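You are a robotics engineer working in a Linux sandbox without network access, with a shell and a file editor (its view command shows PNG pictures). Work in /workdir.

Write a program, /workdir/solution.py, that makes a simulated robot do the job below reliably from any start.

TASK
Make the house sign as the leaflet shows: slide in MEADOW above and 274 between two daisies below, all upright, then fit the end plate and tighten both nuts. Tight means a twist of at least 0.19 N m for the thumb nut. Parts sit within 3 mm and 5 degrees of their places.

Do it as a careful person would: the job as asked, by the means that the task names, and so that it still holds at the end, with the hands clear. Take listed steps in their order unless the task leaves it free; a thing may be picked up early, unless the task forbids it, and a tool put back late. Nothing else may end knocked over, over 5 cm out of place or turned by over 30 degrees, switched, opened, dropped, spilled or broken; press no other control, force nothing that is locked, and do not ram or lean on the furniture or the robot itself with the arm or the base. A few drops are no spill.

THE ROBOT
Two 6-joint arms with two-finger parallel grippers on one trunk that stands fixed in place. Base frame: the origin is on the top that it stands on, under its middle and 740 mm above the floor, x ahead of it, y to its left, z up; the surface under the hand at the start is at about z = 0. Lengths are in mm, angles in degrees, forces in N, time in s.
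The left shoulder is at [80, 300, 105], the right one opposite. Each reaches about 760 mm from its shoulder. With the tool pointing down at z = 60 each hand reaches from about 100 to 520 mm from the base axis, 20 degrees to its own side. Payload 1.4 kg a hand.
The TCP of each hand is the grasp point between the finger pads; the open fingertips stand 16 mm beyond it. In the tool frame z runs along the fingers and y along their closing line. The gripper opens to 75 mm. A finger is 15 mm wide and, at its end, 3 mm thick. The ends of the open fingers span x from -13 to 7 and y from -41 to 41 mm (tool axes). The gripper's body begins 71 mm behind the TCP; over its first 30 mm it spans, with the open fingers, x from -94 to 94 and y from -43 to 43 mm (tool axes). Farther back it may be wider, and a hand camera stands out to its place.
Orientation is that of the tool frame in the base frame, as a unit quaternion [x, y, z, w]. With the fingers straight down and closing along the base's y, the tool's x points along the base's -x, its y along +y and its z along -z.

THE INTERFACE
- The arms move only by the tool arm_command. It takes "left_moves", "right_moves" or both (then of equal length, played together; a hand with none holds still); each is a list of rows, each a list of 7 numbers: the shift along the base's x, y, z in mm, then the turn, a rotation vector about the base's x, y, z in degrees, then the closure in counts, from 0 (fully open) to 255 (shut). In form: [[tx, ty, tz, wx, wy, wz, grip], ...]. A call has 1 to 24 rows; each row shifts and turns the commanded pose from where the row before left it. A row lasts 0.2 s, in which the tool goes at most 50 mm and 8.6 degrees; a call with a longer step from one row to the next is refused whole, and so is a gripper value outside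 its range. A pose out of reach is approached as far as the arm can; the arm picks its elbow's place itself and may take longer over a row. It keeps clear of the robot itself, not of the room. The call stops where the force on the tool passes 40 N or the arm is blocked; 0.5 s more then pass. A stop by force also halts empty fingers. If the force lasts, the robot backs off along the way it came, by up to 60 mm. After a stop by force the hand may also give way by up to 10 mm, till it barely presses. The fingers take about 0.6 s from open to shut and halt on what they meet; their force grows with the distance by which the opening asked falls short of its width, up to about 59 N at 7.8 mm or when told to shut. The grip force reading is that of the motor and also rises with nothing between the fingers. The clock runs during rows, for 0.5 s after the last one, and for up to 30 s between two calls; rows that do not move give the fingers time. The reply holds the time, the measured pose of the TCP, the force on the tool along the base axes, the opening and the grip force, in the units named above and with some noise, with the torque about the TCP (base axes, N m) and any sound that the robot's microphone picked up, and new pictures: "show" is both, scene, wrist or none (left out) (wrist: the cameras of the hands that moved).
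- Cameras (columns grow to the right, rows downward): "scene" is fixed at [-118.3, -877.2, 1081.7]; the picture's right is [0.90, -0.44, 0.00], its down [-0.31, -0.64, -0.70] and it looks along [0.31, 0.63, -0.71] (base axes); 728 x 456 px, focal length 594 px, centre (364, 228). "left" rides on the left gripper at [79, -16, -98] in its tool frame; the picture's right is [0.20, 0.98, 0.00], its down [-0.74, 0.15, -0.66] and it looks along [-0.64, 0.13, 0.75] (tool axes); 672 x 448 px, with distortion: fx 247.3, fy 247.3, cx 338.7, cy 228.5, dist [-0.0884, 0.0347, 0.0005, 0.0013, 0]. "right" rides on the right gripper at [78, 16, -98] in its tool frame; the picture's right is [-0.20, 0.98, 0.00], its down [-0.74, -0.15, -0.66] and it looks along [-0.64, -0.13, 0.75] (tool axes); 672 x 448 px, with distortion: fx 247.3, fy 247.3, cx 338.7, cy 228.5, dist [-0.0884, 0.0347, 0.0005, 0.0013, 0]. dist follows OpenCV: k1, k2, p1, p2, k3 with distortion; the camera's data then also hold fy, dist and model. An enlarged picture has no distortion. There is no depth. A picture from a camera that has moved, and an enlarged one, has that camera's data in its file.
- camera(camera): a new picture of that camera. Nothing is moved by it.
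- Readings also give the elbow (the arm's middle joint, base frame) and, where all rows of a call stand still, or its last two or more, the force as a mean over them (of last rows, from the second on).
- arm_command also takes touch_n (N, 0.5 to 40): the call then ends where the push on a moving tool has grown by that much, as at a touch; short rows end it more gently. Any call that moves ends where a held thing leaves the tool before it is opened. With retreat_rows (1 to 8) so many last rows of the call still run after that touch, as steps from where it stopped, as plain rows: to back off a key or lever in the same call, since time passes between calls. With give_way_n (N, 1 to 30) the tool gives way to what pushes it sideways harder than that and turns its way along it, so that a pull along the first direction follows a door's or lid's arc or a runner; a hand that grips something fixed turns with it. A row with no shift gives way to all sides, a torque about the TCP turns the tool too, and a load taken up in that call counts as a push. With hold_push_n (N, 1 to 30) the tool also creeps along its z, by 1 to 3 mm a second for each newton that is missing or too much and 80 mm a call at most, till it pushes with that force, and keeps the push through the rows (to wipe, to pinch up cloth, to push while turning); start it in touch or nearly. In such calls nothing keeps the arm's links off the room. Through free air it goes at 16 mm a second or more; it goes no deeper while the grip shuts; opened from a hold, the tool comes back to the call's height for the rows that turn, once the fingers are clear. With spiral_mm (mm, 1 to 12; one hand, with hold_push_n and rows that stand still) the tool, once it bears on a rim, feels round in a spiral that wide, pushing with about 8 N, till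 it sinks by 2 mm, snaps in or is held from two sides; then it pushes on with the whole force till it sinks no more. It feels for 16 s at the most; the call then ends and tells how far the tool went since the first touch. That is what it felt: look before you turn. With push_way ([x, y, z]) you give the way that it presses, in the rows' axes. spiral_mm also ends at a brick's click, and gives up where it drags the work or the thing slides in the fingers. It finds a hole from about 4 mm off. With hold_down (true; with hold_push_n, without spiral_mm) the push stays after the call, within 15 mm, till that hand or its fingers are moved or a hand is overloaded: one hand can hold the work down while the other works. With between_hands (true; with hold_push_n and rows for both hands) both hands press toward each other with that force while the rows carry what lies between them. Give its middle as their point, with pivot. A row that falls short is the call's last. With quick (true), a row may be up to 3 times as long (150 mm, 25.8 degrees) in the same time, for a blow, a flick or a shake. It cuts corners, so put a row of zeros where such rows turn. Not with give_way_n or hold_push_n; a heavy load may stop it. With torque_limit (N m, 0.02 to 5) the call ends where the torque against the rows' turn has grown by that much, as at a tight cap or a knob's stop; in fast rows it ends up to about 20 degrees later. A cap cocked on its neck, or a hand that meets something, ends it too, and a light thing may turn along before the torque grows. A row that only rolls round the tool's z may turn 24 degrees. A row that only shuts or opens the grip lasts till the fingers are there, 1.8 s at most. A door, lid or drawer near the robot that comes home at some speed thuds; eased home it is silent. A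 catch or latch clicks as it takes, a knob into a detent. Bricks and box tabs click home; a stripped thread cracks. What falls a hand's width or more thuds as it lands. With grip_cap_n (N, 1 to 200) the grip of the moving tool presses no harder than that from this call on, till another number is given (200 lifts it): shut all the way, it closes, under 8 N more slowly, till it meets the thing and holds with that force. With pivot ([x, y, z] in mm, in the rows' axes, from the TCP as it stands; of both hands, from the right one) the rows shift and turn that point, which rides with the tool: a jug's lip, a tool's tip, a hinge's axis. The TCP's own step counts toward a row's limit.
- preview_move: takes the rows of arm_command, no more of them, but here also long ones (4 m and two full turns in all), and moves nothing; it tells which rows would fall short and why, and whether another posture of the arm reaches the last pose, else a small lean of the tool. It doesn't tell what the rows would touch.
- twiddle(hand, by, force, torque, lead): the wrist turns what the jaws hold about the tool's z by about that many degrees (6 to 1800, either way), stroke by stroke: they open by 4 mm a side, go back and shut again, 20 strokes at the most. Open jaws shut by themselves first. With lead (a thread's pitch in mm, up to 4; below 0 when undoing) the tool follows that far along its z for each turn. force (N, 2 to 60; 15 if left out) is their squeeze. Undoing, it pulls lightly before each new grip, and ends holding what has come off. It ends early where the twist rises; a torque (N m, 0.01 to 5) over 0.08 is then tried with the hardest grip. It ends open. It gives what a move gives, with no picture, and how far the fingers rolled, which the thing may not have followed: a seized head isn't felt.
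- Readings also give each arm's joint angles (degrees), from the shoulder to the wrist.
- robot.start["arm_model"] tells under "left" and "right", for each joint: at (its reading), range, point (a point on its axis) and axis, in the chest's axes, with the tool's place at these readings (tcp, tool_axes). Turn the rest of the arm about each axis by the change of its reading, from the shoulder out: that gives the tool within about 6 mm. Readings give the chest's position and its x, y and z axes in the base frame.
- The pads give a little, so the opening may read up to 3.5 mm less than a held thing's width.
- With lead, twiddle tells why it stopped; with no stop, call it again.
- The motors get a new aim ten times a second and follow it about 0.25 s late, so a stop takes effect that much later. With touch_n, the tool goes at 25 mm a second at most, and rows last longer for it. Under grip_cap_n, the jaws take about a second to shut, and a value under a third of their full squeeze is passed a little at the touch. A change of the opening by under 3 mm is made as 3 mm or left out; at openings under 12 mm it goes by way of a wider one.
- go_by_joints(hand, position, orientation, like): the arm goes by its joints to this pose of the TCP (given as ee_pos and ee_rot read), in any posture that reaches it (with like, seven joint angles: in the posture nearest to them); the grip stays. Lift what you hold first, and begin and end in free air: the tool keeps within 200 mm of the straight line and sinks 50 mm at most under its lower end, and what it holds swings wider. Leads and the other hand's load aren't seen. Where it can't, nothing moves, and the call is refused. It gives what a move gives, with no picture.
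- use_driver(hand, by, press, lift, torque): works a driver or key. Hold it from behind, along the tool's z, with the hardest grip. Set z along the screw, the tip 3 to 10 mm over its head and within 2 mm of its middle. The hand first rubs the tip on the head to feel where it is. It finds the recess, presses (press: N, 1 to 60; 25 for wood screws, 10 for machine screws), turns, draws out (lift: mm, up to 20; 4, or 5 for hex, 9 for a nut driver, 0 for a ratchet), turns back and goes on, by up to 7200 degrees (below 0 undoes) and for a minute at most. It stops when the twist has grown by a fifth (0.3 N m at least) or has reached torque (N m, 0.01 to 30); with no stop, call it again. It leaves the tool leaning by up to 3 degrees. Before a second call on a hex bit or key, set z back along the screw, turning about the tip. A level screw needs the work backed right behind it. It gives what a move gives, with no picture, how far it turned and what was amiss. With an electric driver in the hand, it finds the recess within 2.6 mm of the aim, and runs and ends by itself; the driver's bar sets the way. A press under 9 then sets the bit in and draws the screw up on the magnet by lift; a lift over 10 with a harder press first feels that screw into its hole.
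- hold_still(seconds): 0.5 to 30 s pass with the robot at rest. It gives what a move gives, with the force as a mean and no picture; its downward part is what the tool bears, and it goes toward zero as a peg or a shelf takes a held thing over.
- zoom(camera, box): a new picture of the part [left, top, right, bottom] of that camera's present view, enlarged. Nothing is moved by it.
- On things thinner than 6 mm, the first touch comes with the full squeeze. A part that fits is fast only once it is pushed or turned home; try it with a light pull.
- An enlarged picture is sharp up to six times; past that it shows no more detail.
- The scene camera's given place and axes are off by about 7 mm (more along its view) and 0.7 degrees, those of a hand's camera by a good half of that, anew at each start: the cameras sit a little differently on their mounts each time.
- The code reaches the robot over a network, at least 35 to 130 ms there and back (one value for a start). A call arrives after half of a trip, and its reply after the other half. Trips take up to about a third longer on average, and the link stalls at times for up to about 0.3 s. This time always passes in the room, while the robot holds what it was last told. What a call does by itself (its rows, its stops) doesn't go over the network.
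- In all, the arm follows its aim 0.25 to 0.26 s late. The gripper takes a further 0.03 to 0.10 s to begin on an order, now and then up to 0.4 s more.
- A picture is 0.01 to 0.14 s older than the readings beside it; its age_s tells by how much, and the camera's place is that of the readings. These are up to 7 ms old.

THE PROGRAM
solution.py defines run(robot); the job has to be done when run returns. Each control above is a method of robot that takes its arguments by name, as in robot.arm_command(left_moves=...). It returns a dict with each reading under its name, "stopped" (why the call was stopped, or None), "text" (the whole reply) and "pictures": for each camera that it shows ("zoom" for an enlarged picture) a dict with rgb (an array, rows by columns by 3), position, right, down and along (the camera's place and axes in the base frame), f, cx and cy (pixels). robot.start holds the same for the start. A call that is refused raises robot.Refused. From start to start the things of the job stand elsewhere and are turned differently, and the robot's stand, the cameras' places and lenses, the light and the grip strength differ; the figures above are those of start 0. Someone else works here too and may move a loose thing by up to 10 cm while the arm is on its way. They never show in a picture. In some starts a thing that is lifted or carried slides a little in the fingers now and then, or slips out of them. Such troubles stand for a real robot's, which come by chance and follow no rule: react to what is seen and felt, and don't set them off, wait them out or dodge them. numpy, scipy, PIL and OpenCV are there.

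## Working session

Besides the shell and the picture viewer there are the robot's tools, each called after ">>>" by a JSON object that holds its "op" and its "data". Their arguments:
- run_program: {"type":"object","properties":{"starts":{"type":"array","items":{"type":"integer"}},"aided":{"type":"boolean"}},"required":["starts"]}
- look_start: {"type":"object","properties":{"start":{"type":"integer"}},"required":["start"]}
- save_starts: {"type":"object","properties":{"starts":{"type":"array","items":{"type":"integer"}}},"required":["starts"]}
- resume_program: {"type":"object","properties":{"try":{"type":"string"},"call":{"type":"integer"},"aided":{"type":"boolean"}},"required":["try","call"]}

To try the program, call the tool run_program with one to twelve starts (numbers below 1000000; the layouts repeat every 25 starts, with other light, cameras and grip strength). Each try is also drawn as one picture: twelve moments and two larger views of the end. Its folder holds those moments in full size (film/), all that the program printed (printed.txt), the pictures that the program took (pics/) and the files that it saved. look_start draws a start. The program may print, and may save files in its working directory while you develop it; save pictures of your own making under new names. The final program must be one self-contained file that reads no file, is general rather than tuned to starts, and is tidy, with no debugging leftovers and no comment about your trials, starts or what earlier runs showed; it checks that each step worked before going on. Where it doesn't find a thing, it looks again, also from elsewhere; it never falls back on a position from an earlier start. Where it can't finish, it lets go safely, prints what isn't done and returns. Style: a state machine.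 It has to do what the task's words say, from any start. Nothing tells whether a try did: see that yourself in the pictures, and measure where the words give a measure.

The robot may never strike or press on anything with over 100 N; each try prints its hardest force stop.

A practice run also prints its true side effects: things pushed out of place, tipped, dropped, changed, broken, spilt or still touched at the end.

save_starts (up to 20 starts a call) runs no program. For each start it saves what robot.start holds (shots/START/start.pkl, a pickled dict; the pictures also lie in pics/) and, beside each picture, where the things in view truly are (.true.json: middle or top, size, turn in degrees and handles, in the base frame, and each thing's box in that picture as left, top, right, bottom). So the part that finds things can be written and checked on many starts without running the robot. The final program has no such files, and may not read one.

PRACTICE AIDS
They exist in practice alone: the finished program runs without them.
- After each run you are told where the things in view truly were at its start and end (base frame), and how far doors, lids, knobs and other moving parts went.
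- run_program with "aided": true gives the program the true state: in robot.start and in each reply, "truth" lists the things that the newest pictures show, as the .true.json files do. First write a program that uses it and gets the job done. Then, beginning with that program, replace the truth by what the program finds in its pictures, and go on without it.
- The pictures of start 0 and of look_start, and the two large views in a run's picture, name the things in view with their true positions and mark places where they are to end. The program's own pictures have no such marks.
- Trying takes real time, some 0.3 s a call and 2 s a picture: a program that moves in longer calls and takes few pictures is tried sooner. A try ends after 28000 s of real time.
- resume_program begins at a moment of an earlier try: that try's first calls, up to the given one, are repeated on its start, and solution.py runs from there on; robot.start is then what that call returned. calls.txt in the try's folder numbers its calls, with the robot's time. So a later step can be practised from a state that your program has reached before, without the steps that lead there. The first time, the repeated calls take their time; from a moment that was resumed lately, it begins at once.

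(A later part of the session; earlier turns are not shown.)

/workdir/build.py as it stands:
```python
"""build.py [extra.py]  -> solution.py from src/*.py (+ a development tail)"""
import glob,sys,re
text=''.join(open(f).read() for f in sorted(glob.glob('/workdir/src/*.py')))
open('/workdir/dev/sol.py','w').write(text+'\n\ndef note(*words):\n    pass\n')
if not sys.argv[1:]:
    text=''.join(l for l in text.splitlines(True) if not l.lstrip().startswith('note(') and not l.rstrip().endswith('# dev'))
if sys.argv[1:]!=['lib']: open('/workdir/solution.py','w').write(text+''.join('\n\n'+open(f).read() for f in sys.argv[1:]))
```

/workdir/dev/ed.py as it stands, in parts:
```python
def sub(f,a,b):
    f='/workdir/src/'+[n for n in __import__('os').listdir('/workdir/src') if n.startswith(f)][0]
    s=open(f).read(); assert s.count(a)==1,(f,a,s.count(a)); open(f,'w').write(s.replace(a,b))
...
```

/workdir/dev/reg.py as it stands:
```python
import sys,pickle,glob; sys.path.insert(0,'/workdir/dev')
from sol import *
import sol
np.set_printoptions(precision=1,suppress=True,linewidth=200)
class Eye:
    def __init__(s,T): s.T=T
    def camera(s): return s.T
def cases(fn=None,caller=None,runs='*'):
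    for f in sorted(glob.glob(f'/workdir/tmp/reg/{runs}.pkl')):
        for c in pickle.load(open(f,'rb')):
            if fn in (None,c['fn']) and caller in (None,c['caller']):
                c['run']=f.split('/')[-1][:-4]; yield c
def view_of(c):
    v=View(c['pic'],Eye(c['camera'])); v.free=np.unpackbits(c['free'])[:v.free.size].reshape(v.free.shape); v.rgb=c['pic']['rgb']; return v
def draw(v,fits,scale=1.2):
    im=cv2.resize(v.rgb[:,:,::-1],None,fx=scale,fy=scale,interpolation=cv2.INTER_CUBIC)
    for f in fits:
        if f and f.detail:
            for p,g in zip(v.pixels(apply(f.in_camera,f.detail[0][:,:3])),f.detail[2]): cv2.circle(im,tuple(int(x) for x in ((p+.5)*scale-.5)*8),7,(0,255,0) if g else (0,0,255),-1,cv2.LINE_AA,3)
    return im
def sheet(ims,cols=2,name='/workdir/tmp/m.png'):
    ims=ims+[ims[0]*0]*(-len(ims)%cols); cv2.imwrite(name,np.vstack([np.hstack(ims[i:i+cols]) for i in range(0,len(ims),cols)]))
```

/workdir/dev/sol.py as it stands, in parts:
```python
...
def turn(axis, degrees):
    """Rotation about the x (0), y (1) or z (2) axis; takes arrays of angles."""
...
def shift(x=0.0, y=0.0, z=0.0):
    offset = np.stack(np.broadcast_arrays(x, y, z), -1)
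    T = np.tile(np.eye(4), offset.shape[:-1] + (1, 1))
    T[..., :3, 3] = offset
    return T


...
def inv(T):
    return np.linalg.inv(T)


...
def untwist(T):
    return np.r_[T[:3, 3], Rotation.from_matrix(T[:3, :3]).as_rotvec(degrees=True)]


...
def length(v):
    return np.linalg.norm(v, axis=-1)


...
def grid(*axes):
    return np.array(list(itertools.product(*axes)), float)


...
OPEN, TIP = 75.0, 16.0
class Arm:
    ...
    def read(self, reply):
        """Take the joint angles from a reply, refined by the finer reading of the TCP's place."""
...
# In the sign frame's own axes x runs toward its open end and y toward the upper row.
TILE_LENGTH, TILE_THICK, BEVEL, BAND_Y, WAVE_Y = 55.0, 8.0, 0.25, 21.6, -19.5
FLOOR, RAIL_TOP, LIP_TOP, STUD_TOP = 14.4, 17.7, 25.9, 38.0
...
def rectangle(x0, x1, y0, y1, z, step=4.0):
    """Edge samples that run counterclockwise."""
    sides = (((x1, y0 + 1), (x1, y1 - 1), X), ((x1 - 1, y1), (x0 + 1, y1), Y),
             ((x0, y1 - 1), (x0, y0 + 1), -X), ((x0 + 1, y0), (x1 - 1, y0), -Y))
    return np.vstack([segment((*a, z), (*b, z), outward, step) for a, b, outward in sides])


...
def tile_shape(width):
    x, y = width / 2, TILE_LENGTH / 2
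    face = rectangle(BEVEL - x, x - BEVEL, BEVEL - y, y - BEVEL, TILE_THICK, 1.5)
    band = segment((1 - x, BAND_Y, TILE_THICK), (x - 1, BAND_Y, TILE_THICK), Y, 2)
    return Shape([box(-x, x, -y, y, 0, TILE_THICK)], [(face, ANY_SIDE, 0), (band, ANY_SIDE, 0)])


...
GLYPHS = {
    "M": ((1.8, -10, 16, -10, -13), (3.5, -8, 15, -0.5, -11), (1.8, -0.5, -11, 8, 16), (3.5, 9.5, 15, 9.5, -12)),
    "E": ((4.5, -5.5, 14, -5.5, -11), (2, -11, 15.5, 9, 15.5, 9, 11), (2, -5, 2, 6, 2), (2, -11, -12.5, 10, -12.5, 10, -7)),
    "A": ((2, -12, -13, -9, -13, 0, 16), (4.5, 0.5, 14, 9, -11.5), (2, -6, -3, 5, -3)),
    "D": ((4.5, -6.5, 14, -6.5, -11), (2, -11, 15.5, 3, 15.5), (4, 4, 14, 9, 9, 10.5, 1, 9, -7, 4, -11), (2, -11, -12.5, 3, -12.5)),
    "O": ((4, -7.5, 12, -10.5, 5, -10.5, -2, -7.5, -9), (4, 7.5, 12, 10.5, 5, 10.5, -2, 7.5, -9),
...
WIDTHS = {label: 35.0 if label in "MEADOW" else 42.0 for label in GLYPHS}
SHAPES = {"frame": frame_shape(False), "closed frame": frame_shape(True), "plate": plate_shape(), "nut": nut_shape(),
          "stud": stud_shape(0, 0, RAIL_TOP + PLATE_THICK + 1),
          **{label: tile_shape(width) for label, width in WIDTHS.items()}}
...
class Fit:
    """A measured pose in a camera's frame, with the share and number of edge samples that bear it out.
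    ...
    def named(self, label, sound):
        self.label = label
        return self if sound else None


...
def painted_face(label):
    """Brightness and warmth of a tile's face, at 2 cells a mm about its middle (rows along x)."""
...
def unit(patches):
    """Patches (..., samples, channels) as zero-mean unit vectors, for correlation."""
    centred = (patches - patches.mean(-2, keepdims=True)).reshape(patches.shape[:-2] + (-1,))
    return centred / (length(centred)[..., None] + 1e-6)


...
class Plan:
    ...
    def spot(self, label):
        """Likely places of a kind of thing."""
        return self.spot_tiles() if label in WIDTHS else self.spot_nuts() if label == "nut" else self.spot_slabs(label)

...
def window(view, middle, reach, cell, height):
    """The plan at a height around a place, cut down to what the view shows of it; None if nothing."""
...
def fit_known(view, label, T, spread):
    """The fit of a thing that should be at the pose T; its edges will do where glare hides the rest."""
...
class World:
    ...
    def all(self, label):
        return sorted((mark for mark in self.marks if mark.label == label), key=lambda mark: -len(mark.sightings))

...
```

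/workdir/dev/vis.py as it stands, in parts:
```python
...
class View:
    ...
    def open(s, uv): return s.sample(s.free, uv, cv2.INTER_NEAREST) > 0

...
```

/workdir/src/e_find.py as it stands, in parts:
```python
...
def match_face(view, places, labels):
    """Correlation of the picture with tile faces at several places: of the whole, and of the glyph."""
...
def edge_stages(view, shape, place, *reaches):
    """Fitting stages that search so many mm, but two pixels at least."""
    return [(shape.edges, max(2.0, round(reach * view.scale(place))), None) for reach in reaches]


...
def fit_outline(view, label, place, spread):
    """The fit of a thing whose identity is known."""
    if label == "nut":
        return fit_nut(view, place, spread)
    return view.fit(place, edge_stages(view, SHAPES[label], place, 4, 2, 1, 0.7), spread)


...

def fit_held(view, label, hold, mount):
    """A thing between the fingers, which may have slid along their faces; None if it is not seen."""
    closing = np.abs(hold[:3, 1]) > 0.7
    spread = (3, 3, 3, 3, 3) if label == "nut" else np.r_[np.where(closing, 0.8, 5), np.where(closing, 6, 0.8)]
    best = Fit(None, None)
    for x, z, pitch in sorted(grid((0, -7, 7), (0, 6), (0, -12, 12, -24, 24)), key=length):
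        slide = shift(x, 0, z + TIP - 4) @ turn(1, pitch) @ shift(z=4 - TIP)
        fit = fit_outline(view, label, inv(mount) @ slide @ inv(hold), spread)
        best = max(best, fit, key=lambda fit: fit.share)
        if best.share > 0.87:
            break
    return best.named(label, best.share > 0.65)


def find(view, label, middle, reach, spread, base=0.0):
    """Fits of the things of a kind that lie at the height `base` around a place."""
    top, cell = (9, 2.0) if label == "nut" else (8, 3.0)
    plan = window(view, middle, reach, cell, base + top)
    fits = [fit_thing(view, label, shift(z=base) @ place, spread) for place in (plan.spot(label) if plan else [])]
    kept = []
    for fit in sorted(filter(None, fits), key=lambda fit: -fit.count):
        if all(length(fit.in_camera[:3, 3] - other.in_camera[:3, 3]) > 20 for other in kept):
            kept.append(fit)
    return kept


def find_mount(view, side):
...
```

View /workdir/tmp/m.png

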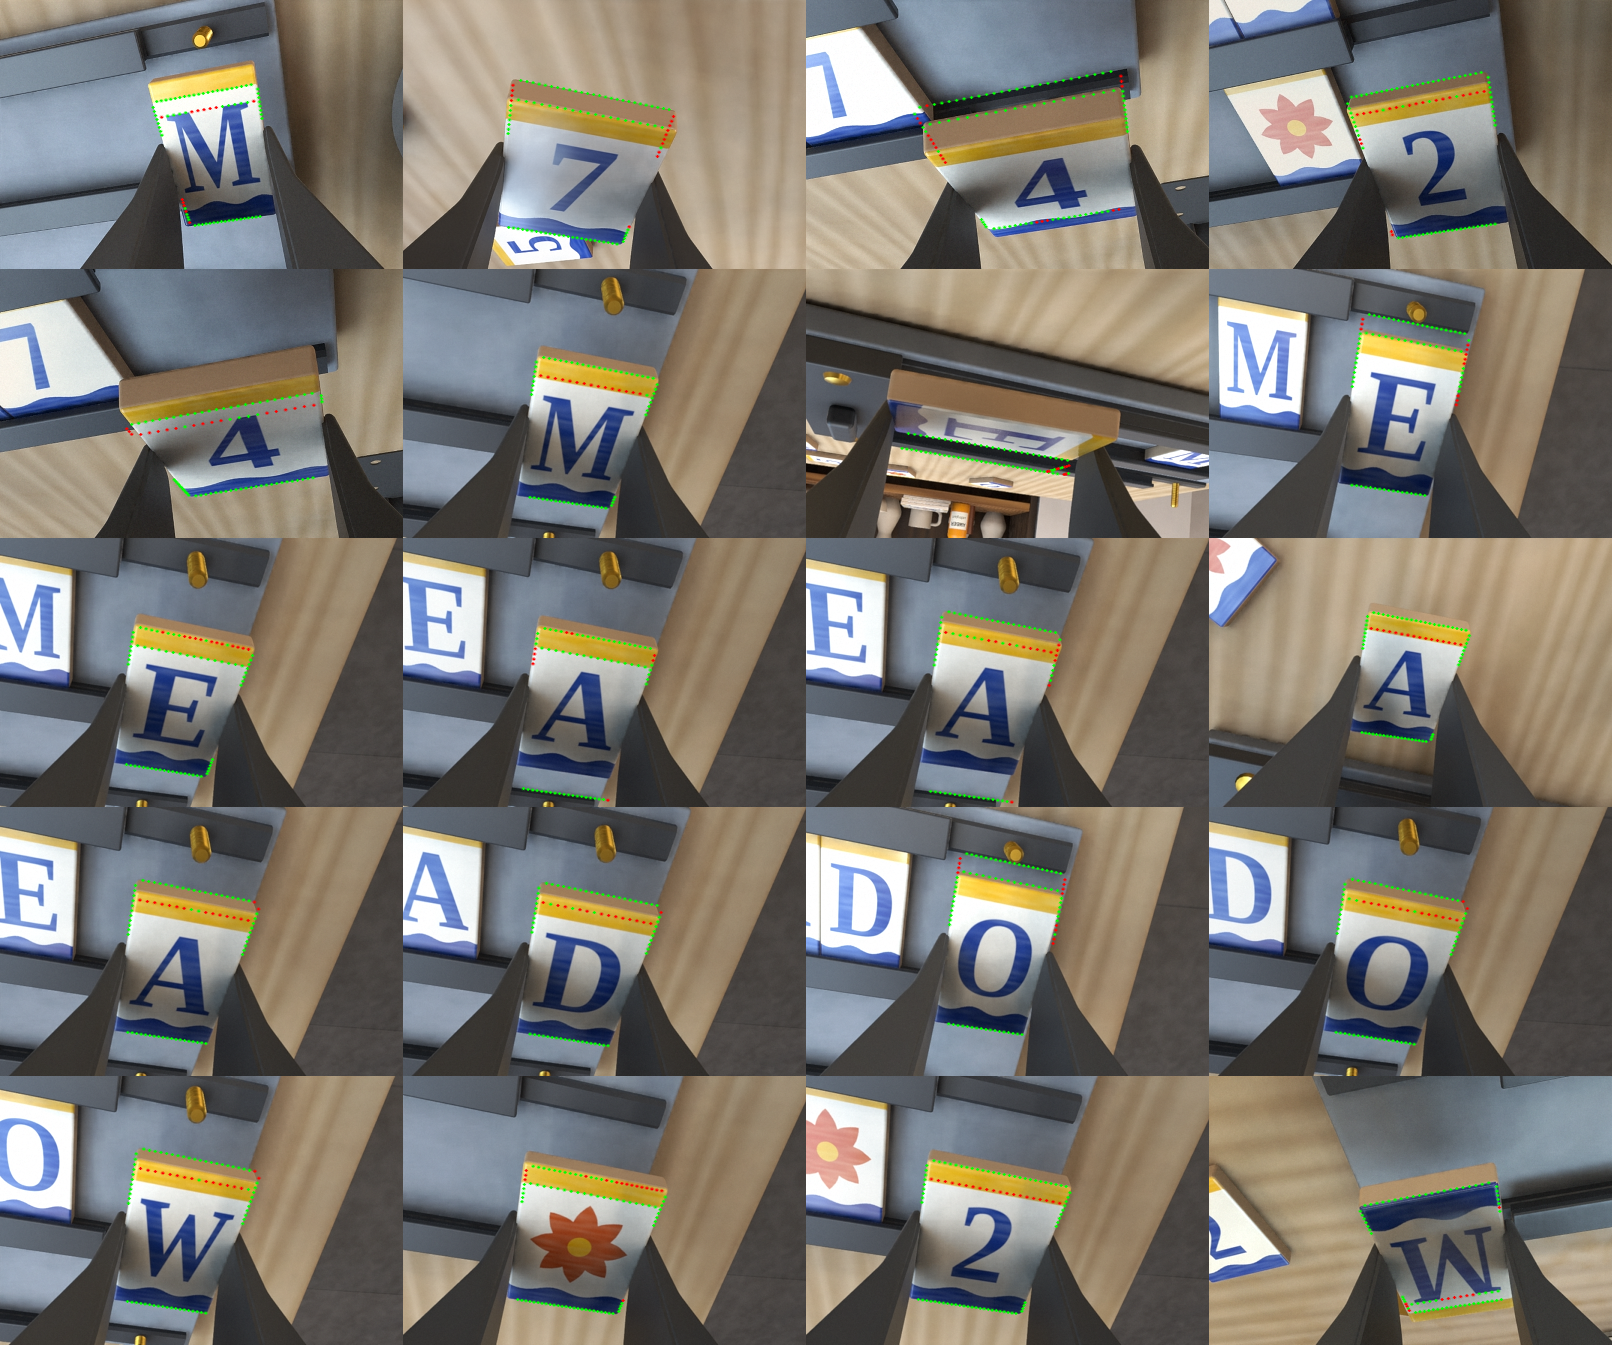

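```bash
cd /workdir/dev && cat ed.py && python - <<'E'
from ed import *
sub('c','TILE_LENGTH, TILE_THICK, BEVEL, BAND_Y, WAVE_Y = 55.0, 8.0, 0.25, 21.6, -19.5','TILE_LENGTH, TILE_THICK, BEVEL, BAND_Y, WAVE_Y = 55.0, 8.0, 0.6, 21.2, -19.5')
sub('c','face = rectangle(BEVEL - x, x - BEVEL, BEVEL - y, y - BEVEL, TILE_THICK, 1.5)','face = rectangle(-x, x, -y, y, TILE_THICK - BEVEL, 1.5)')
s=open('../src/e_find.py').read()
a=s.index('def fit_held'); b=s.index('def find(view')
s=s[:a]+'''def fit_held(view, label, hold, mount):
    """A thing between the fingers, which may have slid and pitched along their faces; None if it is not seen."""
    def slid(nudges):
        x, z, pitch = nudges.T
        return inv(mount) @ shift(x, 0, z + TIP - 4) @ turn(1, pitch) @ shift(z=4 - TIP) @ inv(hold)
    closing = np.abs(hold[:3, 1]) > 0.7
    spread = (3, 3, 3, 3, 3) if label == "nut" else np.r_[np.where(closing, 0.8, 5), np.where(closing, 6, 0.8)]
    if label in WIDTHS:
        nudge = np.zeros(3)
        for step in (1, 0.33):
            nudges = nudge + step * grid(range(-12, 13, 3), range(-3, 10, 3), range(-24, 25, 8))
            likeness = match_face(view, slid(nudges), [label])[0, :, 0] - 0.003 * length(nudges / (1, 1, 2))
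            nudge = nudges[likeness.argmax()]
        if likeness.max() > 0.6:
            fit = view.fit(slid(nudge), edge_stages(view, SHAPES[label], slid(nudge), 1.5, 1, 0.7), spread)
            fit.like = likeness.max()  # dev
            return fit.named(label, fit.share > 0.6)
    best = Fit(None, None)
    for nudge in sorted(grid((0, -7, 7), (0, 6), (0, -12, 12, -24, 24)), key=length):
        best = max(best, fit_outline(view, label, slid(nudge), spread), key=lambda fit: fit.share)
        if best.share > 0.87:
            break
    return best.named(label, best.share > 0.65)


'''+s[b:]
open('../src/e_find.py','w').write(s)
E
cd .. && python build.py lib && cat > dev/h3.py <<'E'
from reg import *
import time
ims=[]
for c in cases('fit_held'):
    if c['args'][0] in WIDTHS:
        v=view_of(c); t=time.time(); f=fit_held(v,*c['args']); t=time.time()-t
        d=f and untwist(c['args'][1]@c['args'][2]@f.in_camera); like=getattr(f,'like',0)
        odd=not f or f.share<.85 or like<.7 or abs(d[3:]).max()>5
        if odd: ims.append(draw(v,[f],.6))
        print('*'*odd,c['run'],c['call'],c['args'][0],f'{like:.2f}',f and f'{f.share:.2f}',d,f'{t:.1f}s')
sheet(ims[:20],4)
E
python dev/h3.py
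```

```text
def sub(f,a,b):
    f='/workdir/src/'+[n for n in __import__('os').listdir('/workdir/src') if n.startswith(f)][0]
    s=open(f).read(); assert s.count(a)==1,(f,a,s.count(a)); open(f,'w').write(s.replace(a,b))
def between(f,a,b,new):
    f='/workdir/src/'+[n for n in __import__('os').listdir('/workdir/src') if n.startswith(f)][0]
    s=open(f).read(); assert s.count(a)==1,(f,a,s.count(a)); i=s.index(a); j=s.index(b,i); open(f,'w').write(s[:i]+new+s[j:])Traceback (most recent call last):
  File "/workdir/dev/h3.py", line 10, in <module>
    print('*'*odd,c['run'],c['call'],c['args'][0],f'{like:.2f}',f and f'{f.share:.2f}',d,f'{t:.1f}s')
          ~~~^~~~
TypeError: can't multiply sequence by non-int of type 'numpy.bool'
```

View /workdir/tmp/m.png

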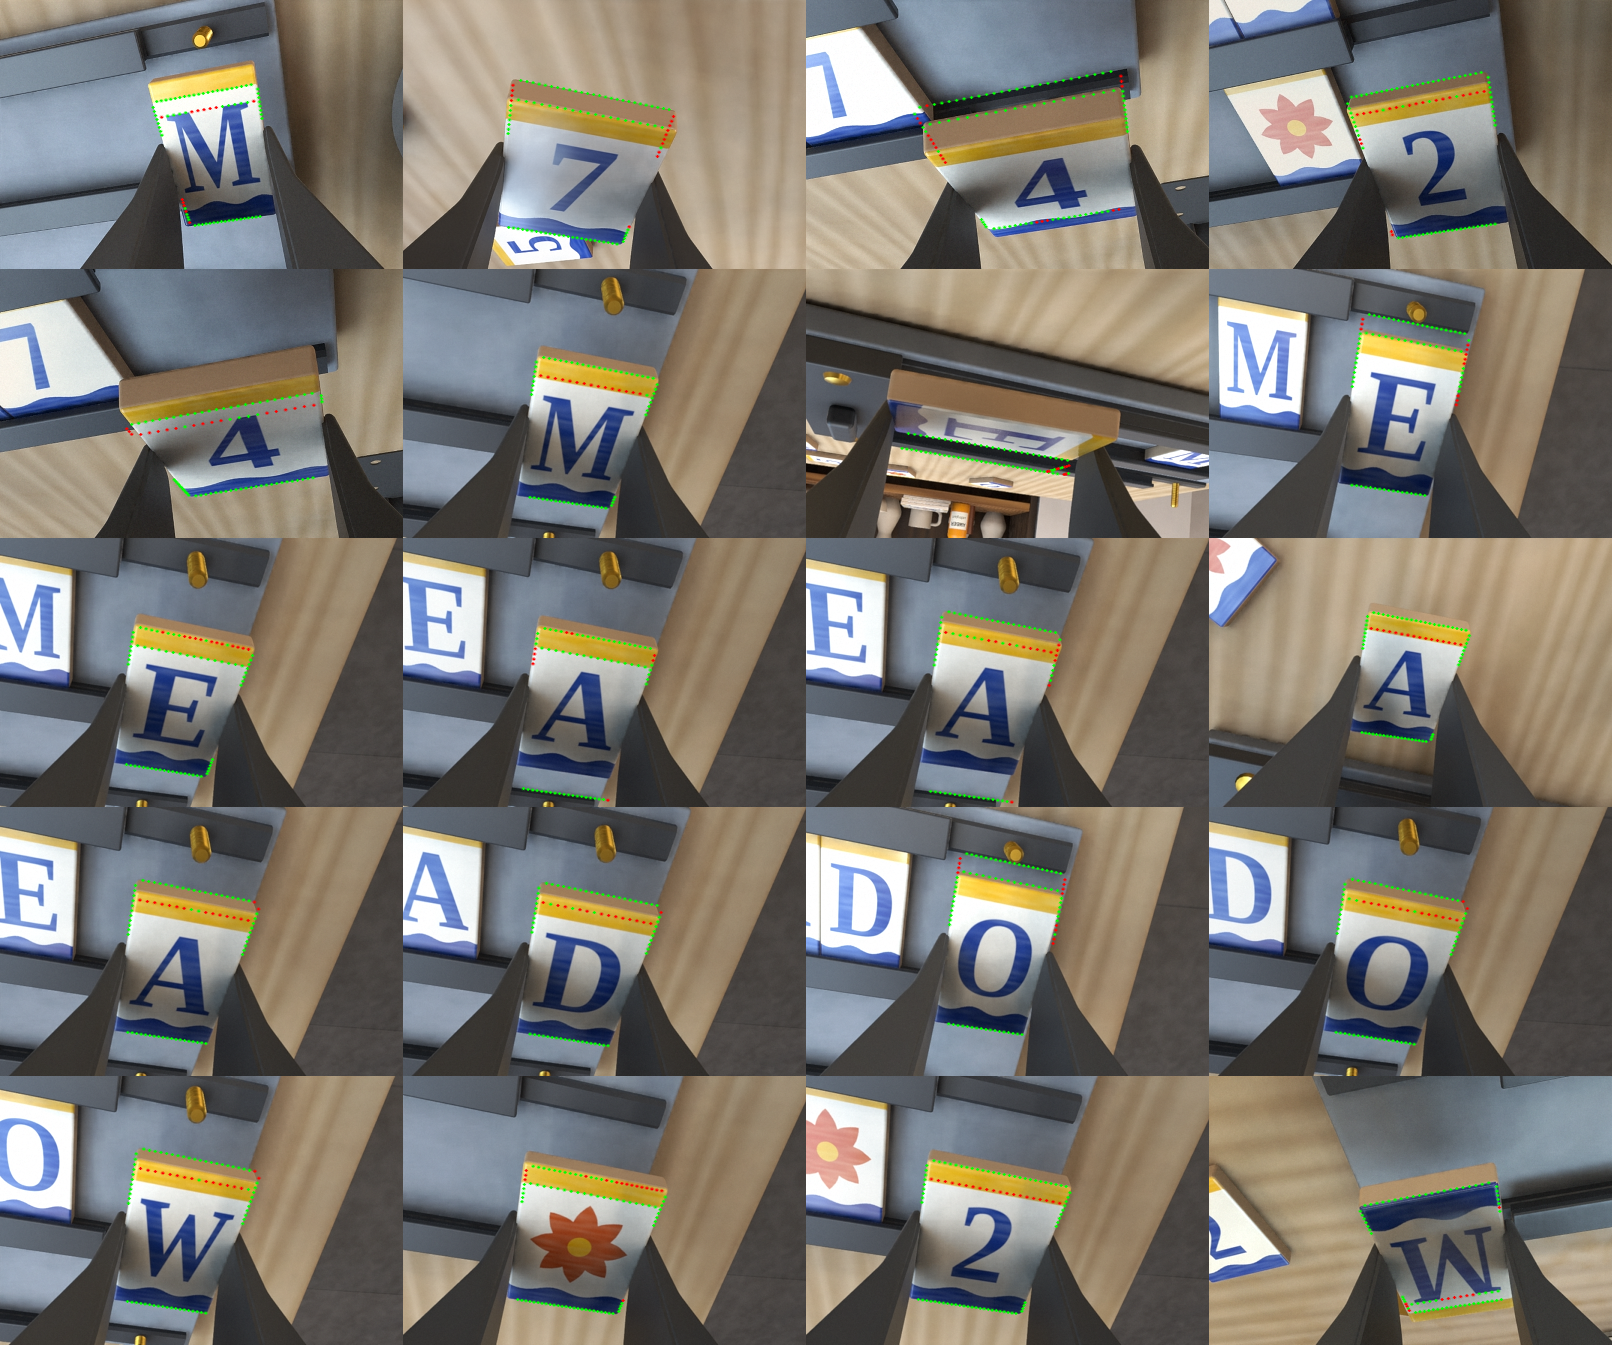

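```bash
cd /workdir && sed -i "s/'\*'\*odd/'*'*int(odd)/" dev/h3.py && python dev/h3.py > tmp/o.txt; wc -l tmp/o.txt; grep '^\*' tmp/o.txt; grep -v '^\*' tmp/o.txt | awk 'NR%4==0'
```

```text
97 tmp/o.txt
* 022_start0 73 M 0.75 0.79 [ 0.4  1.2 -1.2 -3.5 -0.  -0.1] 0.1s
* 022_start18 213 D 0.81 0.82 [-0.3  8.6 -2.8  2.   0.1 -0.2] 0.1s
* 024_start0 71 M 0.75 0.80 [ 0.3  0.9 -1.3 -3.9 -0.1  0.1] 0.1s
* 024_start12 87 E 0.61 0.85 [ 1.3  0.1  1.6 -0.   9.2  0. ] 0.1s
* 024_start12 108 E 0.72 1.00 [ 0.3 -2.7 -7.1 16.4  0.1 -0.3] 0.1s
* 024_start12 271 A 0.81 0.92 [ 0.3  1.2 -6.9 11.3  0.2 -0. ] 0.1s
* 024_start12 288 A 0.82 0.99 [-0.2  3.  -4.1 13.7 -0.1 -0.3] 0.1s
* 024_start12 305 A 0.84 1.00 [ 0.3  2.1 -8.4 23.4  0.1 -0.2] 0.1s
* 024_start12 427 O 0.76 0.99 [ 0.2 -2.8 -9.3 19.7  0.1 -0.4] 0.1s
* 024_start5 124 E 0.64 0.96 [ 0.6 -1.5 -2.3 -0.4  0.1  0.2] 0.1s
 022_start0 207 D 0.91 1.00 [0.8 0.6 0.6 0.2 0.2 0.2] 0.1s
 022_start0 327 daisy 0.85 0.99 [ 0.4  1.6 -0.6  1.2  0.3 -0.2] 0.1s
 022_start0 627 4 0.86 0.91 [ 0.3 -4.5 -0.8 -1.6  0.2 -0.4] 0.1s
 022_start18 90 M 0.84 0.93 [-0.4  2.8 -3.5  3.4 -0.1 -0.2] 0.1s
 022_start18 246 O 0.89 1.00 [ 0.4  1.2 -0.4  0.3  0.   0.1] 0.1s
 022_start18 361 2 0.82 0.99 [ 0.4  1.5 -1.1  1.3  0.2  0.2] 0.1s
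 022_start18 482 daisy 0.85 1.00 [ 0.4  1.7  0.4  0.4 -0.2 -0.2] 0.1s
 022_start2 156 A 0.88 1.00 [ 0.5  0.8 -1.2  0.4 -0.1 -0.2] 0.1s
 022_start2 276 W 0.87 0.97 [-0.3  1.9 -0.5  0.9  0.  -0. ] 0.1s
 022_start2 410 4 0.79 0.98 [-0.4  0.1 -1.2  0.2 -0.1 -0.1] 0.1s
 024_start0 140 A 0.82 1.00 [ 0.2  0.3 -0.2  0.7 -0.1  0.1] 0.1s
 024_start0 252 W 0.85 0.99 [ 0.4 -2.7 -1.1 -0.9 -0.3  0.2] 0.1s
 024_start0 553 7 0.84 0.98 [ 0.4  0.5 -0.2  0.   0.2  0. ] 0.1s
 024_start12 54 M 0.84 1.00 [-0.3 -1.9 -0.3 -0.8  0.1 -0.1] 0.1s
 024_start12 268 A 0.84 1.00 [-0.2 -2.3 -0.4  0.1  0.1  0. ] 0.1s
 024_start12 349 D 0.88 1.00 [ 0.3 -0.6 -0.6 -0.6  0.1  0. ] 0.1s
 024_start12 440 O 0.88 0.99 [-0.3 -0.7 -0.6 -1.1 -0.2 -0.3] 0.1s
 024_start12 551 2 0.88 1.00 [-0.4 -0.9 -0.2 -0.5  0.2 -0.2] 0.1s
 024_start5 184 A 0.84 0.99 [ 0.5  2.4 -0.9  0.8  0.2  0.1] 0.1s
 024_start5 320 daisy 0.86 1.00 [-0.3  1.8 -0.6  0.3  0.3 -0.3] 0.1s
 024_start5 411 7 0.82 0.99 [ 0.5  1.2 -1.   0.7  0.1 -0.1] 0.1s
```

```bash
cd /workdir && cp tmp/m.png tmp/m1.png && cat > dev/h4.py <<'E'
from reg import *
ims=[]
for c in cases('fit_known'):
    lab,T,spread=c['args']
    v=view_of(c); f=fit_known(v,*c['args'])
    if not f or f.share<.85:
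        fs=find(v,lab,T[:2,3],SHAPES[lab].half.max()+20,spread,T[2,3]) if c['caller']=='approach' else []
        plan=window(v,T[:2,3],SHAPES[lab].half.max()+20,3.,T[2,3]+8)
        sp=plan.spot(lab) if plan and c['caller']=='approach' else []
        print(len(ims),c['run'],c['call'],c['caller'],lab,f and round(f.share,2),[(g.label,round(g.share,2)) for g in fs],[untwist(inv(T)@p)[[0,1,5]] for p in sp[:3]])
        ims.append(draw(v,[f]+fs,.6))
sheet(ims[:24],4)
E
python dev/h4.py
```

```text
0 022_start0 767 approach plate 0.72 [('plate', np.float64(0.82))] [array([-3.4, -4.5,  0.2]), array([ 70.6, -10.2, 174.6]), array([46.9, 49.7, 95. ])]
1 022_start0 773 approach plate 0.78 [('plate', np.float64(0.95))] [array([-4.1,  2.6,  1.3]), array([  0.9,  50.7, 106. ]), array([-81. ,   6.4, 170.7])]
2 022_start18 163 inspect E 0.82 [] []
3 022_start18 270 approach W None [('W', np.float64(1.0))] [array([-6.9, -0.5, -1.6])]
4 022_start18 283 approach W None [] []
5 022_start18 386 inspect 2 0.77 [] []
6 022_start18 431 inspect 7 0.84 [] []
7 022_start18 473 approach daisy None [] []
8 022_start2 527 inspect nut None [] []
9 022_start2 530 inspect nut None [] []
10 024_start0 95 approach E None [] [array([ 33.,  -6., 162.]), array([26.9, 41.1, 42. ])]
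11 024_start12 94 approach E None [('E', np.float64(1.0))] [array([  6.5,   3.5, -75.1]), array([-17.5,  -2.5,  14.9])]
12 024_start12 156 approach A None [] []
13 024_start12 199 approach A None [('A', np.float64(0.99))] [array([-2.2, 15.4,  2.3]), array([  15.6,  -28.6, -162.7])]
14 024_start12 216 approach A None [] [array([-22.7, -19.8,  16.6])]
15 024_start12 242 approach A None [] [array([-22.6, -19.9,  16.9])]
16 024_start12 383 inspect D 0.83 [] []
17 024_start12 392 approach O None [] [array([  4.9,  27.3, -16.1]), array([-30.7,  11.1,  73.9]), array([-12.1, -16.4, 163.9])]
18 024_start12 578 approach 7 None [] []
19 024_start5 244 inspect D 0.83 [] []
20 024_start5 342 inspect daisy 0.75 [] []
21 024_start5 484 inspect 4 0.85 [] []
22 024_start5 508 inspect daisy 0.82 [] []
23 024_start5 624 approach nut 0.83 [('nut', np.float64(0.84))] [array([ -2.3,  -0.5, -96.1])]
```

View /workdir/tmp/m1.png

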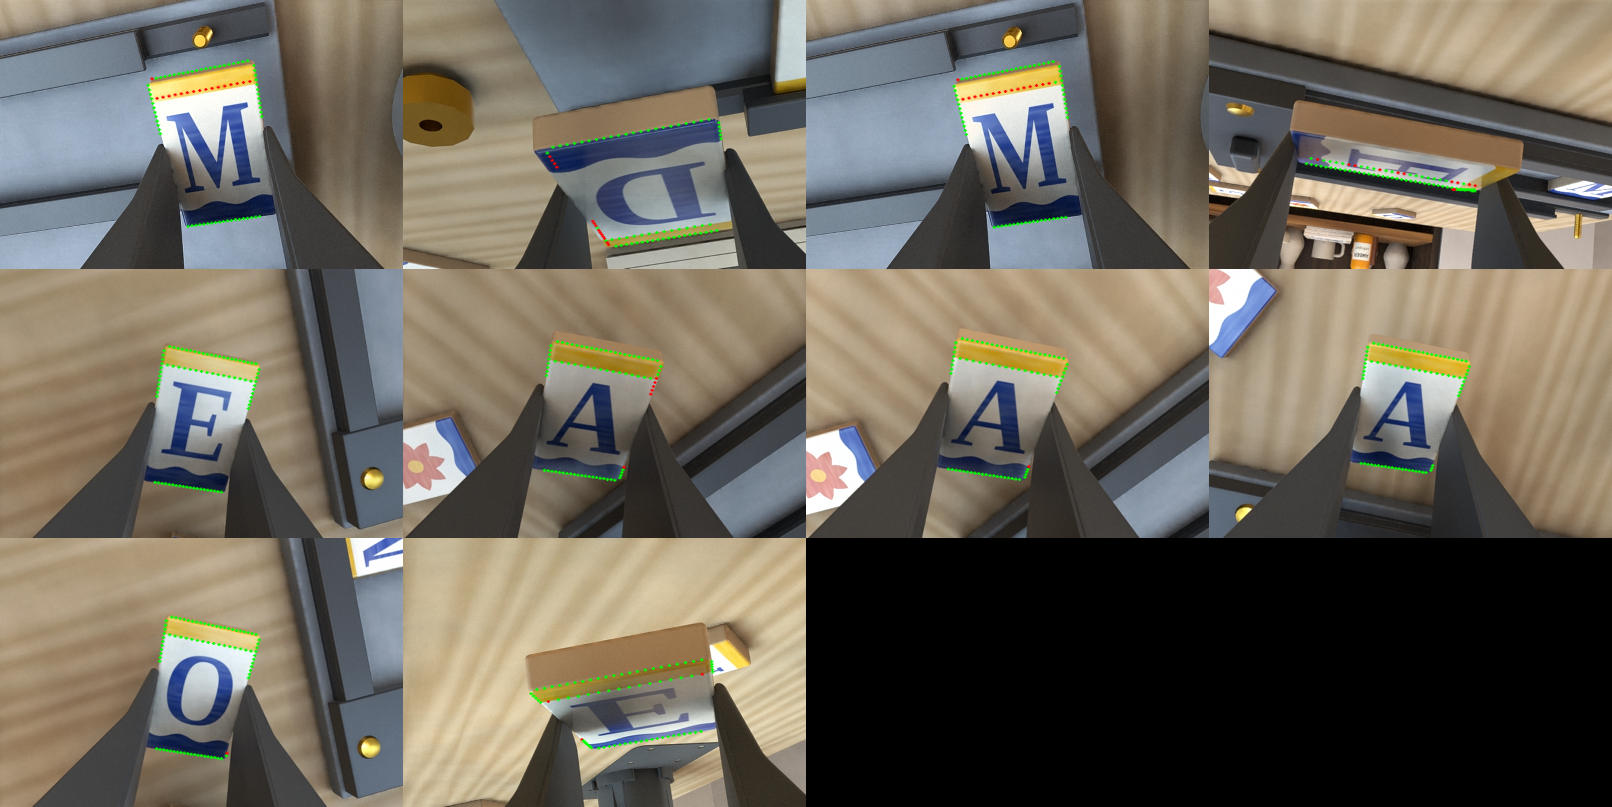

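View /workdir/tmp/m.png

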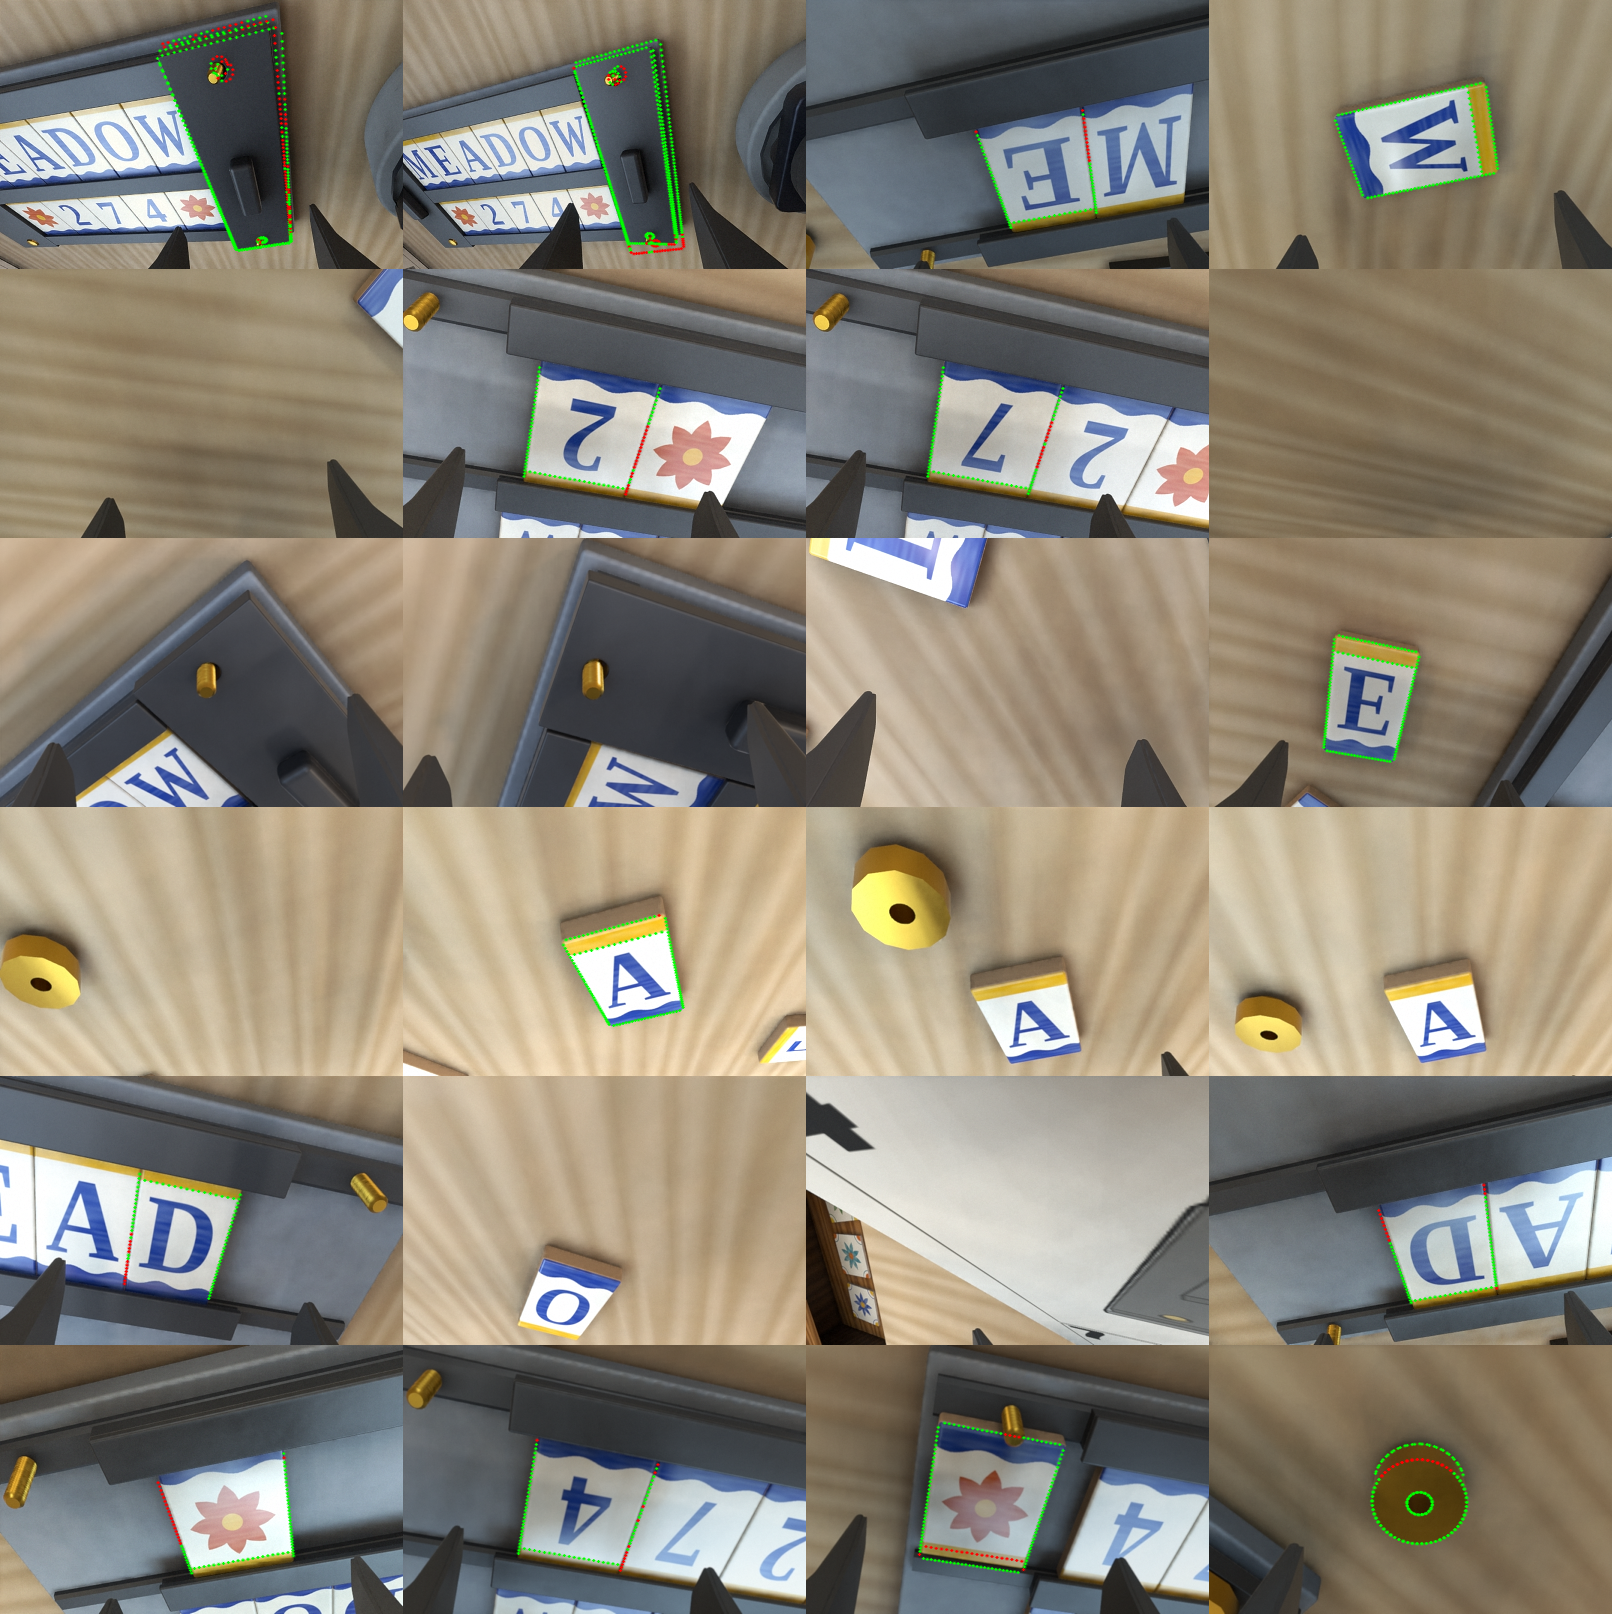

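```bash
cd /workdir && cat > dev/h5.py <<'E'
from reg import *
acc=collections.defaultdict(list)
g=(np.arange(161)-80)/2
for c in cases('fit_known'):
    lab=c['args'][0]
    if lab not in WIDTHS or not c['res'] or c['res'][2]<100: continue
    v=view_of(c); f=fit_known(v,*c['args'])
    if not f or f.share<.97: continue
    col,seen=v.plan(f.in_camera@shift(z=8),g,g); col=col[...,:2]
    core=(np.abs(g[:,None])<15.5)&(np.abs(g)<26)
    if not seen[core].all(): continue
    white=np.percentile(col[core][:,0],75); w=col[core][col[core][:,0]>white-.05].mean(0)
    col=col-w; col/=np.sqrt((col[core]**2).mean()); acc[lab].append(col)
mean={k:np.mean(v,0) for k,v in acc.items()}; pickle.dump(mean,open('/workdir/tmp/faces.pkl','wb')); print({k:len(v) for k,v in acc.items()})
core=(np.abs(g[:,None])<15.5)&(np.abs(g)<26)
def score(lab):
    return float(unit(painted_face(lab)[core])@unit(cv2.GaussianBlur(mean[lab],(0,0),1.7)[core]))
print('colours',[(n,np.mean([m[s].mean((0,1)) for m in mean.values()],0).round(2).tolist()) for n,s in (('band',np.s_[55:105,126:132]),('wave',np.s_[55:105,28:35]))],mean['daisy'][66:70,80:86].mean((0,1)))
for lab in mean:
    if lab=='daisy': print(lab,score(lab)); continue
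    s0=best=score(lab); G=[list(s) for s in GLYPHS[lab]]
    for step in (1,1,.5,.5,.5):
        for s in G:
            for i in range(len(s)):
                for d in (step,-step):
                    while True:
                        old=s[i]; s[i]=round((old+d)*2)/2; sol.GLYPHS[lab]=G
                        n=score(lab) if (i or s[i]>=1.5) else 0
                        if n>best+2e-4: best=n
                        else: s[i]=old; break
    print(f'    "{lab}": (',', '.join('('+', '.join(f'{x:g}' for x in s)+')' for s in G),f'),  {s0:.2f}->{best:.2f}',sep='')
ims=[np.vstack([cv2.resize(np.clip(200+k*x[36:125,20:141,0].T[::-1],0,255).astype(np.uint8),None,fx=1.6,fy=1.6) for x,k in ((mean[l],90),(painted_face(l),200))]) for l in mean]
cv2.imwrite('/workdir/tmp/m.png',np.hstack(ims))
E
python dev/h5.py
```

```text
{'M': 13, 'E': 20, 'A': 18, 'D': 11, 'O': 12, 'W': 10, 'daisy': 22, '2': 12, '7': 12, '4': 11}
colours [('band', [-0.8299999833106995, 1.8899999856948853]), ('wave', [-1.5, -1.6200000047683716])] [-1.1  1.5]
    "M": ((1.5, -11, 15.5, -10, -13.5), (3.5, -8, 15, -1.5, -9.5), (1.5, -1.5, -9.5, 7, 16), (4.5, 8.5, 14, 8.5, -12)),  0.93->0.96
    "E": ((5.5, -6.5, 14, -5.5, -11), (2, -11, 14.5, 8, 14.5, 8.5, 10), (3, -5, 1, 5, 2), (2, -11, -12, 9, -12, 10, -7)),  0.94->0.96
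    "A": ((2, -9, -11, -11.5, -13, -1, 16), (5.5, 0.5, 13.5, 8.5, -11.5), (2, -6, -2, 5, -3)),  0.93->0.97
    "D": ((5.5, -7, 13, -7, -10.5), (2, -11, 14.5, 1, 14.5), (4, 3, 14, 8, 10, 9.5, 0.5, 8, -7, 4, -11), (1.5, -11.5, -11.5, 1, -12)),  0.93->0.97
    "O": ((5, -7.5, 11, -9.5, 7, -9.5, -4, -7.5, -8), (5, 6.5, 12, 9.5, 6, 9.5, -2, 7.5, -8), (2, -7, 13, -1, 14.5, 3, 14.5, 7, 13), (2, -7, -10, -1, -12.7, 1, -12.7, 7, -10)),  0.94->0.97
    "W": ((4.5, -10.5, 15, -5, -9.5), (1.8, -5.5, -12, 1.5, 12), (3.5, 1.5, 11, 5.5, -9), (1.8, 5.5, -12.5, 12, 16)),  0.93->0.96
daisy 0.9369872808456421
    "2": ((2, -6.5, 10, -5, 14.5, 2, 14.5), (4.5, 2, 14, 5.3, 10, 4, 3.5, -6.5, -11), (4.5, -6, -11, 6.5, -11)),  0.94->0.97
    "7": ((4.5, -6, 13, 6, 14), (3.2, 6.5, 12, -3, -12)),  0.95->0.97
    "4": ((5.5, 4, 13, 4, -11), (2, 4, 16, -8.5, -5), (4, -8, -5.5, 7, -5.5)),  0.94->0.96
```

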